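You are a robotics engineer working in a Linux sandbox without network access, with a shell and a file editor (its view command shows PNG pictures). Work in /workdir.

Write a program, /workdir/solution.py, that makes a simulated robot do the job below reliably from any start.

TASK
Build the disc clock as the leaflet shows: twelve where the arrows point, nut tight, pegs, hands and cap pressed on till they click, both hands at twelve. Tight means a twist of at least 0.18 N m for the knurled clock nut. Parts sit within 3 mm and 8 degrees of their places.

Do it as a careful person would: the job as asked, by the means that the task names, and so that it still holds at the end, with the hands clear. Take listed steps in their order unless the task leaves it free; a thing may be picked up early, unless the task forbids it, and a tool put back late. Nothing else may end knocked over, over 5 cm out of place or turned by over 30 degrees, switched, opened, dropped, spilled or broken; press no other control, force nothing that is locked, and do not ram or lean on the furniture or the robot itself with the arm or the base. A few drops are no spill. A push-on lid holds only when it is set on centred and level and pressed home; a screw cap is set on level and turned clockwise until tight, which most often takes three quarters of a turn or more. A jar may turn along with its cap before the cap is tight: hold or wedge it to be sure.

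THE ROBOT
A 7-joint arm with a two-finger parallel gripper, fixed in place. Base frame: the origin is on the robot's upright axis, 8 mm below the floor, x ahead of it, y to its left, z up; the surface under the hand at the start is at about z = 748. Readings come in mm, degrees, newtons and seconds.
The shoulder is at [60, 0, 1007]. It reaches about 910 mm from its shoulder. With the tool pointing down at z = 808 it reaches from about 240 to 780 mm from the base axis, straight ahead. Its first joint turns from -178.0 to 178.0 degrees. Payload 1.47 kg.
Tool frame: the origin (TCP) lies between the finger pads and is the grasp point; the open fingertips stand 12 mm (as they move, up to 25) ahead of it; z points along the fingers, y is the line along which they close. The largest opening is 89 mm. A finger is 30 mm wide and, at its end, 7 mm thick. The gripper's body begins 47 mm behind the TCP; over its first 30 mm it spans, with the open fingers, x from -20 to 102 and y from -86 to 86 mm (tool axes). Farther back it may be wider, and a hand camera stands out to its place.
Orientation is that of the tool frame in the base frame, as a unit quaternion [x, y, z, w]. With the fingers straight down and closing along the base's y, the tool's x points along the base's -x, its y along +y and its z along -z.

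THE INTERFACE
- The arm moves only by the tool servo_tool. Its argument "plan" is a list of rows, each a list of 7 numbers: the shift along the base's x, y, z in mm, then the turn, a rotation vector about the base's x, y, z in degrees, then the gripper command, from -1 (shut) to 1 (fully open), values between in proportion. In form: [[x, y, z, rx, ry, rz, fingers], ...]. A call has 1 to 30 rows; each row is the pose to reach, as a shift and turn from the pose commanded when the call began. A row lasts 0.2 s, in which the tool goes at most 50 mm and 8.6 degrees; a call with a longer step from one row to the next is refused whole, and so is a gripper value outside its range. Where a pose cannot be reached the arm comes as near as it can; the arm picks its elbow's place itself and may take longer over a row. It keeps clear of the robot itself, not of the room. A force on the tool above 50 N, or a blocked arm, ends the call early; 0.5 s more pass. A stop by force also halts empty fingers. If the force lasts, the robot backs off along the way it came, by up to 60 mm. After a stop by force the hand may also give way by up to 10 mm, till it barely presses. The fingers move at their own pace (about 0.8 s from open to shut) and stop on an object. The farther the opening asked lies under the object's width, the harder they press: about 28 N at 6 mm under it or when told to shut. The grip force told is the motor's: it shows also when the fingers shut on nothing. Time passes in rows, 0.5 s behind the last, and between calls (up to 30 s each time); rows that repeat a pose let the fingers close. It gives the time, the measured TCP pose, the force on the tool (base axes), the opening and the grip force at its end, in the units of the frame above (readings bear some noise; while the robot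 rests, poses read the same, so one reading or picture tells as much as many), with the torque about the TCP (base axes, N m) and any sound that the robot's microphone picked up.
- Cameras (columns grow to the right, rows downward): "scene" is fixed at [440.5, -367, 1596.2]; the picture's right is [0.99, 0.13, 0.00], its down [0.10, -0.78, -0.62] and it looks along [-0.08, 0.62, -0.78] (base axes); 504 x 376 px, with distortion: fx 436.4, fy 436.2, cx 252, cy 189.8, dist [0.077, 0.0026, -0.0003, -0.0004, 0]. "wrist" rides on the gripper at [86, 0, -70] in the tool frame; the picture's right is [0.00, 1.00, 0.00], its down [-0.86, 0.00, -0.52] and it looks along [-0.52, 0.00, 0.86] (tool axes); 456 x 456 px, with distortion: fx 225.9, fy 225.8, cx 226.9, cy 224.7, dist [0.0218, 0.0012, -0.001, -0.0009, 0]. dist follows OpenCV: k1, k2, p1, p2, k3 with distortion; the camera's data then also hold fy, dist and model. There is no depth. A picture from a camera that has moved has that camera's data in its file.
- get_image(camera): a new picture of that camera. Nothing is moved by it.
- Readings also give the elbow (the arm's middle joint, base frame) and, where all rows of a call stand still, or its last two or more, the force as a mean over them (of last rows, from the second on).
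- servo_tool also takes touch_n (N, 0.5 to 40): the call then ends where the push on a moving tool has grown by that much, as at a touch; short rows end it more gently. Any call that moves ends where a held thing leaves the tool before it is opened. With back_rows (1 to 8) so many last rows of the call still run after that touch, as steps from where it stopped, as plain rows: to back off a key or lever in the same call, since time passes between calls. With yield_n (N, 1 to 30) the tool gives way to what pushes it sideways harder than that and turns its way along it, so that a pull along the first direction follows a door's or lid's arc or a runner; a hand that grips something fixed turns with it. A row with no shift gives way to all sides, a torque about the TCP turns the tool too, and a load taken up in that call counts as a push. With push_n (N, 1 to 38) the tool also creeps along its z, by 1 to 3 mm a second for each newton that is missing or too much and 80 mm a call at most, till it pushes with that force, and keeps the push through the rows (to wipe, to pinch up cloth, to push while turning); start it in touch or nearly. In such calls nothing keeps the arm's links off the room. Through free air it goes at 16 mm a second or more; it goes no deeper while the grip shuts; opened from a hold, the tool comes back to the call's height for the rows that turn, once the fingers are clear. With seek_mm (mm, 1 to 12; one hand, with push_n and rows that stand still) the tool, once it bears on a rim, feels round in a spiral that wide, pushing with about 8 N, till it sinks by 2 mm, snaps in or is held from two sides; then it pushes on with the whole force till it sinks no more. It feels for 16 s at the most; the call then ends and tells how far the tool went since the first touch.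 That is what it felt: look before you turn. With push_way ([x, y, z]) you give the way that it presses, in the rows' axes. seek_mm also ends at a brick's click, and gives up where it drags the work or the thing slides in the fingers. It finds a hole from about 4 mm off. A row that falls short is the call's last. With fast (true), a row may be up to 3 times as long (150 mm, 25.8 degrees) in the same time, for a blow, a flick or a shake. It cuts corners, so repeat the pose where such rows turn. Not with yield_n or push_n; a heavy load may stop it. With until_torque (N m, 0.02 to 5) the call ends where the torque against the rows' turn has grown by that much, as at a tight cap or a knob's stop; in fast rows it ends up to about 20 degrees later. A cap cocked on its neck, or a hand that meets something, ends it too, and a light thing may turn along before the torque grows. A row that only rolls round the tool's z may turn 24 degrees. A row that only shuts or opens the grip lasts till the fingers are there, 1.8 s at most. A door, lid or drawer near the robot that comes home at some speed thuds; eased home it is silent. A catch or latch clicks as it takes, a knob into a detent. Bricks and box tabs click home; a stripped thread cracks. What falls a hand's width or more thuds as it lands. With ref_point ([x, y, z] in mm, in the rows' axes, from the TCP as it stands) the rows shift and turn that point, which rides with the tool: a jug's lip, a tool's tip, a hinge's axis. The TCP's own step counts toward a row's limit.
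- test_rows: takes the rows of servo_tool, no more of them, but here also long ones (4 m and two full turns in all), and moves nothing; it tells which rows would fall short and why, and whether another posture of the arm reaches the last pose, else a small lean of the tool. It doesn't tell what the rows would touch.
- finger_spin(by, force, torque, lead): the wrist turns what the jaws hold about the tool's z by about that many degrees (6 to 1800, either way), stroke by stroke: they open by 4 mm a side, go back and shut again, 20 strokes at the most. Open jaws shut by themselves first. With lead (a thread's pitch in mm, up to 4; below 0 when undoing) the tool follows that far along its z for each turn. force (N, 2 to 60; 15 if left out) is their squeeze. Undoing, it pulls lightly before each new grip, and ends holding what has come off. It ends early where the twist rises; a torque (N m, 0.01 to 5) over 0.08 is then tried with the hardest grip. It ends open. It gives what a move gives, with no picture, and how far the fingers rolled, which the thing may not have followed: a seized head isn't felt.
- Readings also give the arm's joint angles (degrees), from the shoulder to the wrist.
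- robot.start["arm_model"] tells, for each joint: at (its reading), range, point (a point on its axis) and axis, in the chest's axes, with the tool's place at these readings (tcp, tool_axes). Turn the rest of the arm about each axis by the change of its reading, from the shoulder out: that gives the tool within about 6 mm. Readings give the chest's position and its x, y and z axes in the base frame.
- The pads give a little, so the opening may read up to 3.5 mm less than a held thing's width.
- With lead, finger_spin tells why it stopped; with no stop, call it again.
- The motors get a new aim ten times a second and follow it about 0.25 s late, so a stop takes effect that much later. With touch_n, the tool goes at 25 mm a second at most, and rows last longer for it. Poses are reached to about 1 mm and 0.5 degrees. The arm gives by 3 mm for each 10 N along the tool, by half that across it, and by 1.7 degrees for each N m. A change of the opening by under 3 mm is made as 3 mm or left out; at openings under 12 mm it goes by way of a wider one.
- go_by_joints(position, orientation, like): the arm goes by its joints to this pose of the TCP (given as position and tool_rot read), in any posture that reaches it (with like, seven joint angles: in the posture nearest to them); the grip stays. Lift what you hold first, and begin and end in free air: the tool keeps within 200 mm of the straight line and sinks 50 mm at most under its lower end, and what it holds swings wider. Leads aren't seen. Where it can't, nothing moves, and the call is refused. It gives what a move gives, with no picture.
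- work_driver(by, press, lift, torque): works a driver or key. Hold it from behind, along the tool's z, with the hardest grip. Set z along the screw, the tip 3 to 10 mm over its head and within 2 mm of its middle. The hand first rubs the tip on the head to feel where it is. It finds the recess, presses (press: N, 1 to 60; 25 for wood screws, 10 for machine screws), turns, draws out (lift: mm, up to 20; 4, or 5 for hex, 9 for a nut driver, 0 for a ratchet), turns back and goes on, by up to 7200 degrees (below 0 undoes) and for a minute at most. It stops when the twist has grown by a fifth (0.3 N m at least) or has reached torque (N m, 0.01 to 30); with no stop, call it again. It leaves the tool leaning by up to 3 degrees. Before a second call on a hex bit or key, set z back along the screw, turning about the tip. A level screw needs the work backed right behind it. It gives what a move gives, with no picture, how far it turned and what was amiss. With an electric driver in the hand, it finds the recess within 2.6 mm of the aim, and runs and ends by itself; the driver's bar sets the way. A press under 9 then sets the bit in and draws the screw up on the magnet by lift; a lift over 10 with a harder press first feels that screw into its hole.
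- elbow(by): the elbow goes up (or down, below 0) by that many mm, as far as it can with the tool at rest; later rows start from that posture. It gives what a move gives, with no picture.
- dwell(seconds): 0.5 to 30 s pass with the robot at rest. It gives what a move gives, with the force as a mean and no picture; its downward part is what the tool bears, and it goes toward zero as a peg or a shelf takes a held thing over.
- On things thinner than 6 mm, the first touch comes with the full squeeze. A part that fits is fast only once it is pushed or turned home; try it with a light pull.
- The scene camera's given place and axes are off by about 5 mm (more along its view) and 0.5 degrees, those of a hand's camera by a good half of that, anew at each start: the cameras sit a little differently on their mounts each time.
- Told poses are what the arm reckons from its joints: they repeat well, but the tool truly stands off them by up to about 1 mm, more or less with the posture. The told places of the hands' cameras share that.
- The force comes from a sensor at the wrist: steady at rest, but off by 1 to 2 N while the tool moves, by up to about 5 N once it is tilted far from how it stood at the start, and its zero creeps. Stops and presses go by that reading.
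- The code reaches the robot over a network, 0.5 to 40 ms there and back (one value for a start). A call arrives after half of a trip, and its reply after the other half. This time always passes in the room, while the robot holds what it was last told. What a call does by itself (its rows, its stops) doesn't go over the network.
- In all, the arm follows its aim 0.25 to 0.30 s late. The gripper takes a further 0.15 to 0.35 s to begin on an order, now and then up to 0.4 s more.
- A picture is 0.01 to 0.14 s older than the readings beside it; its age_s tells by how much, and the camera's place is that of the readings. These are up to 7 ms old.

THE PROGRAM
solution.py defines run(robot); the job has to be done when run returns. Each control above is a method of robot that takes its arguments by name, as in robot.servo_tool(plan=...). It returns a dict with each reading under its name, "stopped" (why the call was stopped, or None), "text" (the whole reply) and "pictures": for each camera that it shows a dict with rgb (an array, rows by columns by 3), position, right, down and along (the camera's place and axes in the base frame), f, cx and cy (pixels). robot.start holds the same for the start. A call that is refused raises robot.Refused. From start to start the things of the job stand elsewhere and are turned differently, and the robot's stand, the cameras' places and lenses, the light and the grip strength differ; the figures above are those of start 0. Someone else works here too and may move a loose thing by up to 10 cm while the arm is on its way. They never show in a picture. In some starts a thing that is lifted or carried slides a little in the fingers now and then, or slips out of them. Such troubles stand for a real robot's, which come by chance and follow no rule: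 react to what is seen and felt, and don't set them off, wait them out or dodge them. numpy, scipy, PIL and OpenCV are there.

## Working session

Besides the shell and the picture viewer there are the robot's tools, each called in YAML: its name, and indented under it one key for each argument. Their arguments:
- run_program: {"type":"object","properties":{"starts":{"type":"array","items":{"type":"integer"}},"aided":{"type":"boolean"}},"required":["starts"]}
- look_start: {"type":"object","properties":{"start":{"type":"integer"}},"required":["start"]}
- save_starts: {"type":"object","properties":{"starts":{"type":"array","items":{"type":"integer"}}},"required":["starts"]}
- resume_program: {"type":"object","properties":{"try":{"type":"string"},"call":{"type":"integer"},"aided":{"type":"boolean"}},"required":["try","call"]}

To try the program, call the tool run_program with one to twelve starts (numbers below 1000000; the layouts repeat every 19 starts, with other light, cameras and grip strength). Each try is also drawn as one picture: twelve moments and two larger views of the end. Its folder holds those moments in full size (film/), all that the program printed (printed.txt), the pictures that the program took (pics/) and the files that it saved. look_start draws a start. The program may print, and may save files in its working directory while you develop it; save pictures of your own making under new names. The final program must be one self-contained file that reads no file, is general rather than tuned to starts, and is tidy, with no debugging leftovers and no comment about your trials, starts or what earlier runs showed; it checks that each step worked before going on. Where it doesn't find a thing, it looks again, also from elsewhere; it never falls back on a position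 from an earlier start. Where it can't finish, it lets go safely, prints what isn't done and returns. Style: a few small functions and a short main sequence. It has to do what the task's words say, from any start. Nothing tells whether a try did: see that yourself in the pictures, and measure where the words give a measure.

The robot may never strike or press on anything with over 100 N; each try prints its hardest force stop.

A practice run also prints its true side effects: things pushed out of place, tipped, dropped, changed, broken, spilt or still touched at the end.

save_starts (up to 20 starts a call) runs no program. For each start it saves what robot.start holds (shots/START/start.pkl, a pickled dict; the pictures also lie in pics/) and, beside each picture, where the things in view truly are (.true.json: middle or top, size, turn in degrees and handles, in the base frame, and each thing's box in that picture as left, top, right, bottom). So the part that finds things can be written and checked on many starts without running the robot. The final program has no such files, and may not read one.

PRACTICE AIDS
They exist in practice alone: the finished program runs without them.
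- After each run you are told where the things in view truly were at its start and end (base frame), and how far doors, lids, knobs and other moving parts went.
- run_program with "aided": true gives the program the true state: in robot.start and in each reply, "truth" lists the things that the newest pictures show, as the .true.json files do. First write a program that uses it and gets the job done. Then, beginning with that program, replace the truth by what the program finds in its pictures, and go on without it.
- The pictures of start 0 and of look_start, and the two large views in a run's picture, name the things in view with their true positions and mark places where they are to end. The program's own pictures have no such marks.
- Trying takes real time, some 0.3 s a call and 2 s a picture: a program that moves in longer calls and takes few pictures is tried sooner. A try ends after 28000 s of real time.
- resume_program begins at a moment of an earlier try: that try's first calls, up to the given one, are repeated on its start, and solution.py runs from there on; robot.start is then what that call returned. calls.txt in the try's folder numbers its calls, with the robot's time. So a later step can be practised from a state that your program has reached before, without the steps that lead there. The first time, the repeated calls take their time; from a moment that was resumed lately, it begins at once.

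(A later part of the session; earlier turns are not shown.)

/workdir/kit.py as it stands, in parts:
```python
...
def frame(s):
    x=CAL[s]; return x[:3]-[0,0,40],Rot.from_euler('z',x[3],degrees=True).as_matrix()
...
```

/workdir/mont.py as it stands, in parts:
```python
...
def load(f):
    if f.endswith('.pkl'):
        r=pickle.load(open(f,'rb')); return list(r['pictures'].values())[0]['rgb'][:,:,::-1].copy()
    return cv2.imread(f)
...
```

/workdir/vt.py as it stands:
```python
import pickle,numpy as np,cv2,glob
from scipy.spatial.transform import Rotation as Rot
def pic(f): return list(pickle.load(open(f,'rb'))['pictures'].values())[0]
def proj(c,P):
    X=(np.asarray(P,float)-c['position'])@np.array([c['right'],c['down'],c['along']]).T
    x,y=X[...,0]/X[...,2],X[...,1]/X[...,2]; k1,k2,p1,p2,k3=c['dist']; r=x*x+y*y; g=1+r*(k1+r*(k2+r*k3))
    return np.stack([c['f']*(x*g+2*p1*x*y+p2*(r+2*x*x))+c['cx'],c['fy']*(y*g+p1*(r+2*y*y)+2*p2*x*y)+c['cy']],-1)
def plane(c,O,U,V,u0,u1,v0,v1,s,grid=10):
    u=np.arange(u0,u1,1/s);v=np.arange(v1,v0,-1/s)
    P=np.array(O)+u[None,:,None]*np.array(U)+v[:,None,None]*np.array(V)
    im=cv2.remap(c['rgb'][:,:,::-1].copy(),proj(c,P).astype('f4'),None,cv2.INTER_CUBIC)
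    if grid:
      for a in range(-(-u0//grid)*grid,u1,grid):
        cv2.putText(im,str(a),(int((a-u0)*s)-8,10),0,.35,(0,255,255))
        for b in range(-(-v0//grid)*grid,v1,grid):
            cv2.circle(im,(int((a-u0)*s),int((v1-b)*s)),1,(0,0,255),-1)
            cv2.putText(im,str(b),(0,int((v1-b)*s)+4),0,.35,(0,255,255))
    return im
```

```bash
cd /workdir && ./S 059_start169 607 650 200; cat t_ex.py; cat src/20_kit.py
```

```text
#607 servo {plan: 9, push_n: 1} t1074 [216.4 71.1 81.3] F [-0.6 -0.4 0.7] w 0.0 
 press 13 CLICK [ 0.3 -2.4 -6.7] 
=== mount [(brown peg, 4)] call 607 cpu 42 real 1265
#608 servo {plan: 2} t1075 [215.8 70.9 106.4] F [ 0. -0.4 0.1] w 0.0 
#609 servo {plan: 3} t1077 [215.6 71. 105.7] F [-0.2 -0.6 -0.1] w 88.9 
#610 go_by t1079 [479.6 37.8 88.2] F [ 0.1 -0.4 -0. ] w 88.9 
#611 go_by t1082 [ 699.1 -146.3 79.1] F [ 0.4 -0.4 -0.2] w 88.9 
#612 servo {plan: 4} t1083 [ 697.7 -145.7 52.8] F [ 0.2 -0.6 -0. ] w 88.9 
#614 go_by t1086 [ 717.4 -130.6 98.2] F [ 0.1 -0.9 -0.1] w 88.9 
#616 servo {plan: 2} t1087 [ 717.1 -130.6 122.9] F [ 0.1 -0.8 -0.4] w 88.9 
#617 go_by t1091 [ 704.7 -188.4 106.7] F [ 0.2 -0.6 -0. ] w 88.4 
#618 servo {plan: 4} t1092 [ 703.9 -187.3 81.6] F [ 0.2 -0.5 -0.2] w 88.9 
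examined brown peg [ 735.5 -144.7 6.6] t90 y-19 m0.59 im 619
#620 go_by t1096 [ 723.3 -153. 93.6] F [ 0.3 -0.9 -0. ] w 88.9 
#622 servo {plan: 7} t1098 [ 722.3 -153.1 212.9] F [ 0.2 -0.6 -0.4] w 88.4 
#623 go_by t1101 [ 746.8 -149.2 187.3] F [ 0.1 -0.8 -0.2] w 88.9 
#624 servo {plan: 5} t1103 [ 746.7 -149. 137.7] F [ 0. -0.8 -0.1] w 88.9 
#626 servo {plan: 3} t1104 [ 746.6 -148.9 187.1] F [ 0.1 -0.7 -0.2] w 88.9 
#627 go_by t1108 [ 718.3 -117.4 147.7] F [ 0.1 -0.8 -0.3] w 88.9 
#628 servo {plan: 5} t1109 [ 718.4 -117.3 98.2] F [-0.1 -0.6 -0. ] w 88.9 
!!! TROUBLE the brown peg is not where it was call 629
#630 go_by t1111 [ 697.8 -146.2 77. ] F [-0.2 -0.6 -0.4] w 88.9 
#631 servo {plan: 4} t1112 [ 699.4 -147.8 51.9] F [-0.1 -0.6 -0.1] w 88.9 
#633 servo {plan: 2} t1114 [ 699.2 -147.6 76. ] F [ 0.2 -0.8 -0.3] w 88.9 
#634 go_by t1116 [ 717. -131.3 96.3] F [ 0.1 -0.6 -0.1] w 88.9 
#636 servo {plan: 2} t1117 [ 717. -131. 120.5] F [ 0.3 -0.6 -0.4] w 88.9 
#637 go_by t1121 [ 703.8 -188.2 130.1] F [ 0.3 -0.4 -0.2] w 88.9 
#638 servo {plan: 5} t1122 [ 704. -188.4 80.2] F [-0.1 -0.7 0.1] w 88.9 
examined brown peg [ 735.6 -144.9 7. ] t90 y-20 m0.62 im 639
#640 go_by t1127 [ 722.7 -151.9 93. ] F [-0.1 -0.5 -0.5] w 88.9 
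#642 servo {plan: 7} t1129 [ 722.1 -150.8 213.2] F [ 0.5 -0.5 -0.4] w 88.4 
#643 go_by t1132 [ 746.2 -146.3 187.8] F [ 0.2 -0.7 -0.2] w 88.9 
#644 servo {plan: 5} t1133 [ 746.5 -146.7 137.3] F [ 0.1 -0.5 -0.1] w 88.9 
#646 servo {plan: 3} t1134 [ 745.9 -146.7 187.6] F [ 0.1 -0.6 -0.3] w 88.9 
#647 go_by t1138 [ 717.1 -114.6 148.1] F [ 0.3 -0.8 -0.4] w 88.9 
#648 servo {plan: 5} t1139 [ 717.1 -116.5 98.4] F [ 0.2 -0.6 -0.2] w 88.9 
!!! TROUBLE the brown peg is not where it was call 649
#650 go_by t1141 [406.8 -64.9 73.5] F [-0.2 -0.3 -0.4] w 88.9 
# t_ex.py run x,y n n n : re-run take_stock on run pictures
exec(open('t_common.py').read())
class Fake: pass
SH={s.name:s for s in list(globals().values()) if isinstance(s,Shape)}
def load(run,n):
    S=pickle.load(open([f for f in sorted(glob.glob(f'runs/{run}/state_*.pk')) if int(f[-7:-3])<=n][-1],'rb'))
    r=Fake(); r.start=dict(pickle.load(open(f'runs/{run}/im_{n:04d}.pkl','rb'))['reading'],arm_model=S['model']); b=Bench(r); f=lambda L:[Part(SH[n],p) for n,p in L if n in SH]
    b.camera.mount,b.camera.wood,b.jig,b.arm.opening=S['mount'],S['wood'],S['jig'],S['opening']
    b.fixtures,b.loose,b.built,b.face=f(S['fixtures']),f(S['loose']),f(S['built']),f(S['face'])[0]
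    K=b.jig@turned(z=-90)@shifted(-255)
    if not any(p.shape is LEAFLET for p in b.fixtures): b.fixtures+=[Part(LEAFLET,K@pickle.load(open('data/leaflets.pk','rb'))[int(run.split('start')[1])%19]),Part(KEEP_OUT,b.jig)]
    return b,K
def pd(p): return f'{p.shape.name} {apply(inv(K),p.middle).round(1)} t{tilt_of(p.pose):.0f} y{bearing((inv(K)@p.pose)[:,0 if tilt_of(p.pose)<5 or p.shape.length else 2]):.0f} m{p.match:.2f}'
if sys.argv[0]=='t_ex.py':
    run=sys.argv[1]; ns=list(map(int,sys.argv[3:])); ns=ns if len(ns)>1 else [n for n in sorted(int(f[-8:-4]) for f in glob.glob(f'runs/{run}/im_*.pkl')) if n<=ns[0]][-3:]; b,K=load(run,ns[0]); c=apply(K,[*map(float,sys.argv[2].split(',')),8]); c[2]=b.relief(b.loose).under(c)+6
    vs=[rview(b.camera,run,n) for n in ns]; found=list(find_parts(vs,b.relief(b.loose),c,45,b.fixtures+b.built))
    for p in found: print(pd(p))
    sheet([draw(v,[(p.shape,p.pose) for p in found],c,50,3) for v in vs],3)
# ---------------------------------------------------------------- the kit

@dataclass(eq=False)
class Shape:
    name: str
    colour: str
    pieces: list            # convex pieces, each given by its corners
    radius: float = 0       # of the round side that the fingers hold
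    band: tuple = (0, 0)    # from where to where that side reaches along the axis
    length: float = 0       # of a hand, from its axis to its point

    def __post_init__(self):
        self.corners = np.vstack(self.pieces)
        self.height = self.corners[:, 2].max()
        self.middle = np.mean(self.band) * UP
        self.points = np.vstack(np.linspace(self.corners, self.middle, 6, endpoint=False))


@dataclass(eq=False)
class Part:
    shape: Shape
    pose: np.ndarray
    match: float = 1        # how well it agrees with the pictures

    @property
    def middle(self):
        return apply(self.pose, self.shape.middle)

    @property
    def lowest(self):
        """The point under the middle that is level with the lowest corner."""
        return np.r_[self.middle[:2], apply(self.pose, self.shape.corners)[:, 2].min()]


STEM, HUB = lathe((3.5, 0), (4, 0.7), (4, 6)), lathe((8, 0), (8, 6.3), (7.2, 7))
RED_PEG = Shape("red peg", "red", [STEM, lathe((10, 6), (10, 16.5), (8.6, 18))], 10, (6, 17))
BROWN_PEG = Shape("brown peg", "brown", [STEM, lathe((7, 6), (7, 16.5), (5.6, 18))], 7, (6, 17))
DISC = Shape("centre disc", "brown", [lathe((25.2, 0), (25.2, 5), (24.2, 6))], 25, (0, 6))
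NUT = Shape("nut", "brass", [lathe((12, 0), (12.9, 2), (12.9, 7.5), (12.4, 8))], 13, (0, 8))
CAP = Shape("cap", "brass", [lathe((6.4, 0), (6.4, 7.3), (5.6, 9.1), (3.9, 10))], 6.5, (0, 8))
HOUR_HAND = Shape("hour hand", "blue", [HUB, blade([(0, 6.3), (39, 4.1), (47, 0.3)], [0, 4])], 8, (0, 7), 47)
MINUTE_HAND = Shape("minute hand", "green", [HUB, blade([(0, 5.1), (62, 3.5), (69, 0.5)], [0, 4])], 8, (0, 7), 69)
SMALL_PARTS = {DISC: 1, NUT: 1, RED_PEG: 4, BROWN_PEG: 8, HOUR_HAND: 1, MINUTE_HAND: 1, CAP: 1}

FACE = Shape("face", "wood", [np.vstack([circle(100, 0, 90), circle(100, 15, 90)])], 100, (0, 15))
DIAL = Shape("dial", "dark", [circle(4.7, 0) + hole for hole in circle(83, FACE.height, 12)])
HOLE = Shape("hole", "dark", [circle(4.7, 0)])
RAILS = Shape("face's rest", "wood", [block(124, 108, 25)])
JIG = Shape("jig", "wood", [block(150, 150, 30)])
MOVEMENT = Shape("movement", "brass", [block(55, 55, 38), lathe((4, 38), (4, 60)), lathe((2, 60), (2, 81))], 22)
ARROWS = Shape("arrows", "light", [blade(outline, 38) + [0, side, 0] for side in (-17.2, 17.2) for outline in
                                   ([(-16.5, 2.8), (9, 2.8)], [(6.5, 7.8), (22.5, 0)])])
PEG_BOARD = Shape("peg board", "wood", [block(146, 196, 12)])
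TRAY = Shape("tray", "wood", [block(115, 195, 6)])
POSTS = Shape("tray's posts", "wood", [block(6, 8, 14) + place for place in lattice([-4, -30.5], [-26, -72], 0)]
              + [circle(radius, 14) + [x, y, 0] for x, y, radius in ((27, 65, 14), (-36, 65, 9), (-36, 18, 5.8))])
LEAFLET = Shape("leaflet", "light", [block(400, 450, 35 + 2.6 * back) + [195 + back, 0, 0] for back in range(0, 101, 10)])
KEEP_OUT = Shape("what lies beyond the table's edge and beside the kit", "light", [block(600, 1600, 2) - [530, 0, 0]]
                 + [block(600, 300, height) - [0, 150 + beside, 0] for beside, height in ((485, 55), (545, 200))])
FREE_SIDE = 130     # from twelve, anticlockwise: where the hand has room to lie level
WORK_ROOM = Shape("room for the face and the level hand", "light",
                  [circle(126, 5), apply(turned(z=FREE_SIDE) @ shifted(200), block(220, 100, 5))])
```

```bash
cd /workdir && ls runs/059_start169/film runs/059_start169/pics | head -40; cat runs/059_start169/printed.txt | tail -20; ls -d runs/*start17 runs/*start36 runs/*start55 runs/*start74 runs/*start93 runs/*start112 runs/*start131 2>/dev/null
```

```text
runs/059_start169/film:
00_0s.png
01_37s.png
02_96s.png
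03_137s.png
04_194s.png
05_406s.png
06_621s.png
07_851s.png
08_1047s.png
09_1224s.png
10_1508s.png
11_1761s.png

runs/059_start169/pics:
000_scene.json
000_scene.png
000_wrist.json
000_wrist.png
002_wrist.json
002_wrist.png
005_wrist.json
005_wrist.png
007_wrist.json
007_wrist.png
011_wrist.json
011_wrist.png
013_wrist.json
013_wrist.png
015_wrist.json
015_wrist.png
018_wrist.json
018_wrist.png
020_wrist.json
020_wrist.png
022_wrist.json
022_wrist.png
025_wrist.json
025_wrist.png
027_wrist.json
Stopped, as the brown peg is not where it was. Not mounted: brown peg, hour hand, minute hand, cap.
runs/007_start17
runs/039_start74
runs/046_start112
runs/058_start131
```

View /workdir/runs/059_start169/film.png

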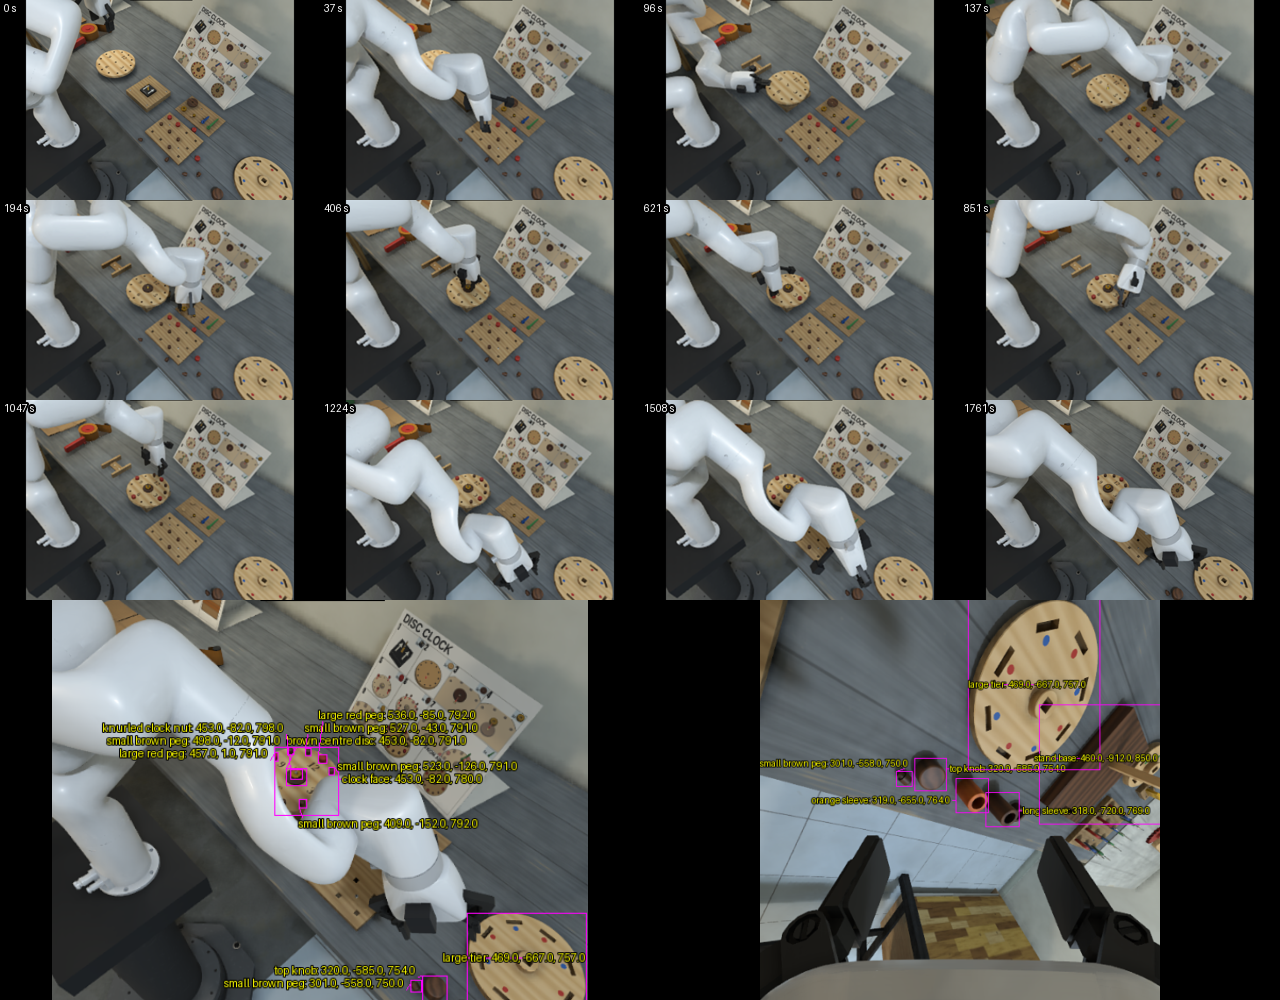

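```bash
cd /workdir && ls shots | head -30 | tr '\n' ' '; cat kit.py | head -40; cat src/35_finding.py
```

```text
0 1 10 11 12 13 14 15 16 17 18 19 2 3 4 5 6 7 8 9 from cal0 import *
from vt import plane,pic
np.set_printoptions(suppress=True,linewidth=200,precision=2)
CAL=pickle.load(open('cal0.pkl','rb'))
def cams(s,pat=''): return [corr(pic(f),CAL[s][5:]) for f in sorted(glob.glob(f'data/{s}/*{pat}.pkl'))]
def frame(s):
    x=CAL[s]; return x[:3]-[0,0,40],Rot.from_euler('z',x[3],degrees=True).as_matrix()
def top(s,c,z,x0,x1,y0,y1,sc,grid=10):
    O,M=frame(s); return plane(c,O+[0,0,z],M[:,0],M[:,1],x0,x1,y0,y1,sc,grid)
class Relief:
    """How high things stand over each square millimetre of the table."""

    def __init__(self, things, centre):
        self.origin, self.table = centre[:2] - 1000, centre[2]
        self.heights = np.full((2000, 2000), self.table, np.float32)
        pieces = [apply(thing.pose, piece) for thing in things for piece in thing.shape.pieces]
        for piece in sorted(pieces, key=lambda corners: corners[:, 2].max()):
            hull = cv2.convexHull(np.rint(piece[:, :2] - self.origin).astype(np.int32))
            cv2.fillConvexPoly(self.heights, hull, piece[:, 2].max())

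    def cells(self, points):
        cells = np.clip(np.rint(points[..., :2] - self.origin).astype(int), 0, len(self.heights) - 1)
        return cells[..., 1], cells[..., 0]

    def under(self, points):
        return self.heights[self.cells(points)]

    def room(self, points, level):
        """How far it is to the next thing that stands over the level; tall things count as nearer."""
        return np.minimum(*[cv2.distanceTransform(np.uint8(self.heights < level + height), cv2.DIST_L2, 5)[self.cells(points)] - extra
                            for height, extra in ((1, 0), (22, 20))])

    def gap(self, points):
        return (points[..., 2] - self.under(points)).min()

    def in_sight(self, points, eye):
        rays = (eye - points) / (eye - points)[..., 2:]
        return np.all([points[..., 2] + rise > self.under(points + rise * rays) for rise in (3, 6, 10, 20, 35)], 0)


def attitudes(shape, heading):
    """The ways in which a part may have come to rest, upright first."""
    if shape.length:
        return [turned(z=heading) @ turned(x=roll) for roll in (0, 45, -45, 90, -90, 135, -135, 180)]
    rings = [(35, 60), (90, 60)] if shape in (DISC, NUT) else [(50, 60), (90, 36), (130, 60)]
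    tipped = [turned(z=yaw + tilt / 2) @ turned(y=tilt) for tilt, pitch in rings for yaw in range(0, 360, pitch)]
    return [turned()] + tipped + [turned(y=180)] * (shape not in (DISC, NUT))


def plausibility(shape, where, views, relief):
    """Favours a pose that rests on something, and that stands or lies square."""
    points, tilt = apply(where, shape.points), tilt_of(where)
    supports = np.unique(relief.under(points))
    merit = 0.04 * (abs(wrapped(4 * tilt)) < 0.1) + 0.04 * (tilt < 0.1 and not shape.length)
    if tilt < 15:
        supports = np.r_[supports, supports[supports > relief.table + 10] - shape.band[0]]
    if tilt < 30 and shape is RED_PEG:      # upside down it has the same outline, but its stem shows within that
        top = apply(where, lathe((2, 18), (4, 18), (6, 18)))
        merit -= 2 * max(min(sample(view.shade, view.pixels(top)).std() for view in views) - 0.1, 0)
    return merit - 0.03 * abs(points[:, 2].min() - supports).min()


def recognise(shape, middle, heading, views, relief):
    """The part that lies about there, in the pose that matches the pictures best."""
    def refined(attitude, middle, loose, reaches=(4, 3, 2, 2)):
        where, match = fit(shape, placed(attitude, middle) @ pose(-shape.middle), views, loose, reaches, visible=relief.in_sight)
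        return Part(shape, where, match + plausibility(shape, where, views, relief))

    fits = [refined(attitude, middle, [9, 9, 6, 15, 15, 15], (12, 8, 5, 3, 2)) for attitude in attitudes(shape, heading)]
    for part in fits[:1] + sorted(fits[1:], key=lambda part: -part.match)[:4]:
        hinge = np.cross(UP, part.pose[:3, 2]) + 1e-9
        square = turned(*hinge / norm(hinge) * -wrapped(4 * tilt_of(part.pose)) / 4) @ part.pose
        fits += [refined(square, part.middle, [4, 4, 4, 0, 0, 20]), refined(part.pose, part.middle, [4, 4, 4, 20, 20, 20])]
    return max(fits, key=lambda part: part.match)


def coloured(views, relief, grid, colours):
    """For each colour, where on the grid the pictures show it; the nearest count most."""
    votes = np.zeros((len(colours), *grid.shape[:2]))
    for view in views:
        eye, pixels = view.frame[:3, 3], view.pixels(grid)
        weight = relief.in_sight(grid, eye) * (100 / norm(grid - eye, axis=2)) ** 6
        votes += weight * [sample(view.likeness(colour) * view.open, pixels) for colour in colours]
    return votes > 0


def find_parts(views, relief, centre, half, fixed):
    """The loose parts that the pictures show round a place, among the fixed things."""
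    grid = level_grid(centre, half + 40, 1)
    grid[..., 2] = relief.under(grid) + 8
    bounds = Relief([thing for thing in fixed if thing.shape in (LEAFLET, KEEP_OUT)], np.r_[centre[:2], relief.table])
    inside = np.pad(np.ones(np.subtract(grid.shape[:2], 80), bool), 40) & (bounds.under(grid) < relief.table + 1)
    colours = list(dict.fromkeys(shape.colour for shape in SMALL_PARTS))
    masks = np.hstack([coloured(views, relief, strip, colours) for strip in np.array_split(grid, half // 40)])
    for colour, mask in zip(colours, masks):
        room = ndimage.distance_transform_edt(ndimage.binary_fill_holes(mask))
        wanted = np.all([inside] + [apart(grid, thing.middle) > thing.shape.radius + 4
                                    for thing in fixed if thing.shape.colour == colour], 0)
        while (room * wanted).max() > 3.5:
            cell = np.unravel_index((room * wanted).argmax(), room.shape)
            spot, distance = grid[cell], apart(grid, grid[cell])
            shapes = sorted((shape for shape in SMALL_PARTS if shape.colour == colour),
                            key=lambda shape: abs(0.9 * shape.radius - room[cell]))
            part = Part(shapes[0], pose(spot), 0)
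            if room[cell] >= room[distance < 3].max():
                heading = bearing(grid[(room > 0) & (distance < 40)].mean(0) - spot)
                for shape in shapes:
                    if part.match < 0.6:
                        part = max(part, recognise(shape, spot, heading, views, relief), key=lambda part: part.match)
            if part.match > 0.38 and all(norm(part.middle - thing.middle) > 6 for thing in fixed):
                fixed = [*fixed, part]
                yield part
            room[distance < part.shape.radius + part.shape.length + 5] = 0
```

```bash
cd /workdir && cat > t_other.py <<'E'
import json,glob,pickle,numpy as np,collections
from kit import frame
D=collections.defaultdict(dict)
for s in range(1,20):
    O,M=frame(s); T=[]
    for f in glob.glob(f'shots/{s}/**/*.true.json',recursive=True):
        j=json.load(open(f)); T+= j if isinstance(j,list) else j.get('things',[])
    for f in glob.glob(f'data/{s}/im_*.pkl'):
        d=pickle.load(open(f,'rb')); T+=d.get('truth') or []
    for t in T:
        p=t.get('middle') or t.get('top')
        if p is None: continue
        q=M.T@(np.array(p)-O)
        D[t['name']][s,tuple(np.round(q/20))]=(q,t.get('size'))
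for n,d in D.items():
    Q=np.array([q for q,_ in d.values()]); print(f'{n:24s}',len(Q),Q.min(0).round(),Q.max(0).round(),list(d.values())[0][1])
E
python t_other.py
```

```text
(no output)
```

```bash
cd /workdir && f=$(find shots/3 -name '*.true.json' | head -1); echo $f; head -c 700 $f; ls data/3 | head -3; python -c "
import pickle,glob
d=pickle.load(open(sorted(glob.glob('data/3/im_*.pkl'))[0],'rb')); print(d.keys()); print(str(d.get('truth'))[:400])"
```

```text
shots/3/pics/000_wrist.true.json
{"time_s": 0.0, "things": [{"name": "clock face", "centre": [295.0, 503.0, 765.0], "size": [200.0, 200.0, 15.0], "yaw": -39.0, "tilt": 0, "foot_top_z": [757.0, 772.0], "box": [248, 136, 361, 239]}, {"name": "brown centre disc", "centre": [705.0, 317.0, 749.0], "size": [50.0, 50.0, 6.0], "yaw": -39.0, "tilt": 0, "foot_top_z": [746.0, 752.0], "box": [202, 318, 220, 330]}, {"name": "small brown peg", "centre": [409.0, 254.0, 739.0], "size": [14.0, 14.0, 18.0], "yaw": -95.0, "tilt": 90, "foot_top_z": [732.0, 746.0], "box": [175, 232, 182, 241]}, {"name": "small brown peg", "centre": [471.0, 139.0, 739.0], "size": [14.0, 14.0, 18.0], "yaw": -162.0, "tilt": 90, "foot_top_z": [732.0, 746.0], "box":ls: cannot access 'data/3': No such file or directory
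Traceback (most recent call last):
  File "<string>", line 3, in <module>
    d=pickle.load(open(sorted(glob.glob('data/3/im_*.pkl'))[0],'rb')); print(d.keys()); print(str(d.get('truth'))[:400])
                       ~~~~~~~~~~~~~~~~~~~~~~~~~~~~~~~~~~~~^^^
IndexError: list index out of range
```

```bash
cd /workdir && sed -i "s/p=t.get('middle') or t.get('top')/p=t.get('centre')/" t_other.py && python t_other.py
```

```text
clock face               19 [-1. -1. 32.] [ 2.  1. 33.] [200.0, 200.0, 15.0]
brown centre disc        19 [426. 108.  16.] [441. 123.  18.] [50.0, 50.0, 6.0]
small brown peg          152 [ 231. -190.    6.] [698.  79.  15.] [14.0, 14.0, 18.0]
large red peg            76 [ 282. -144.    8.] [665. 106.  15.] [20.0, 20.0, 18.0]
knurled clock nut        19 [434.  51.  15.] [448.  60.  18.] [26.0, 26.0, 8.0]
short blue hour hand     19 [525.  74.   9.] [540. 104.  18.] [16.0, 56.0, 7.0]
```

```bash
cd /workdir && cat > /tmp/m1.py <<'E'
import cv2,numpy as np
ims=[cv2.resize(cv2.imread(f'shots/{s}/pics/000_scene.png'),(378,282)) for s in range(0,20)]
cv2.imwrite('v/a.png',np.vstack([np.hstack(ims[i:i+5]) for i in range(0,20,5)]))
E
python /tmp/m1.py; ls runs/059_start169/pics | tail -3; python t_ex.py 059_start169 735,-145 619
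```

```text
997_wrist.png
999_wrist.json
999_wrist.png
brown peg [ 735.5 -144.8    7. ] t85 y-19 m0.60
```

View /workdir/v/a.png

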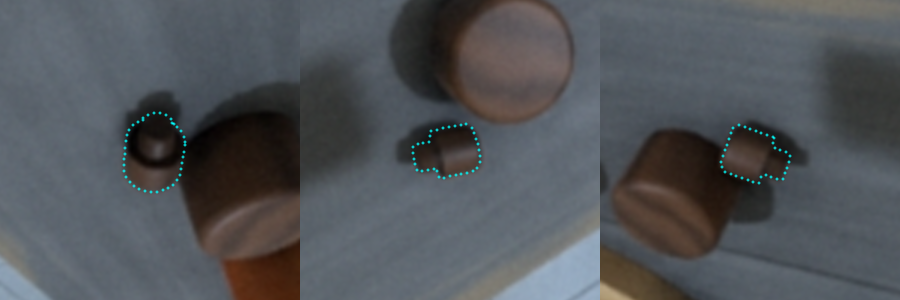

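```bash
cd /workdir && python /tmp/m1.py
```

```text
(no output)
```

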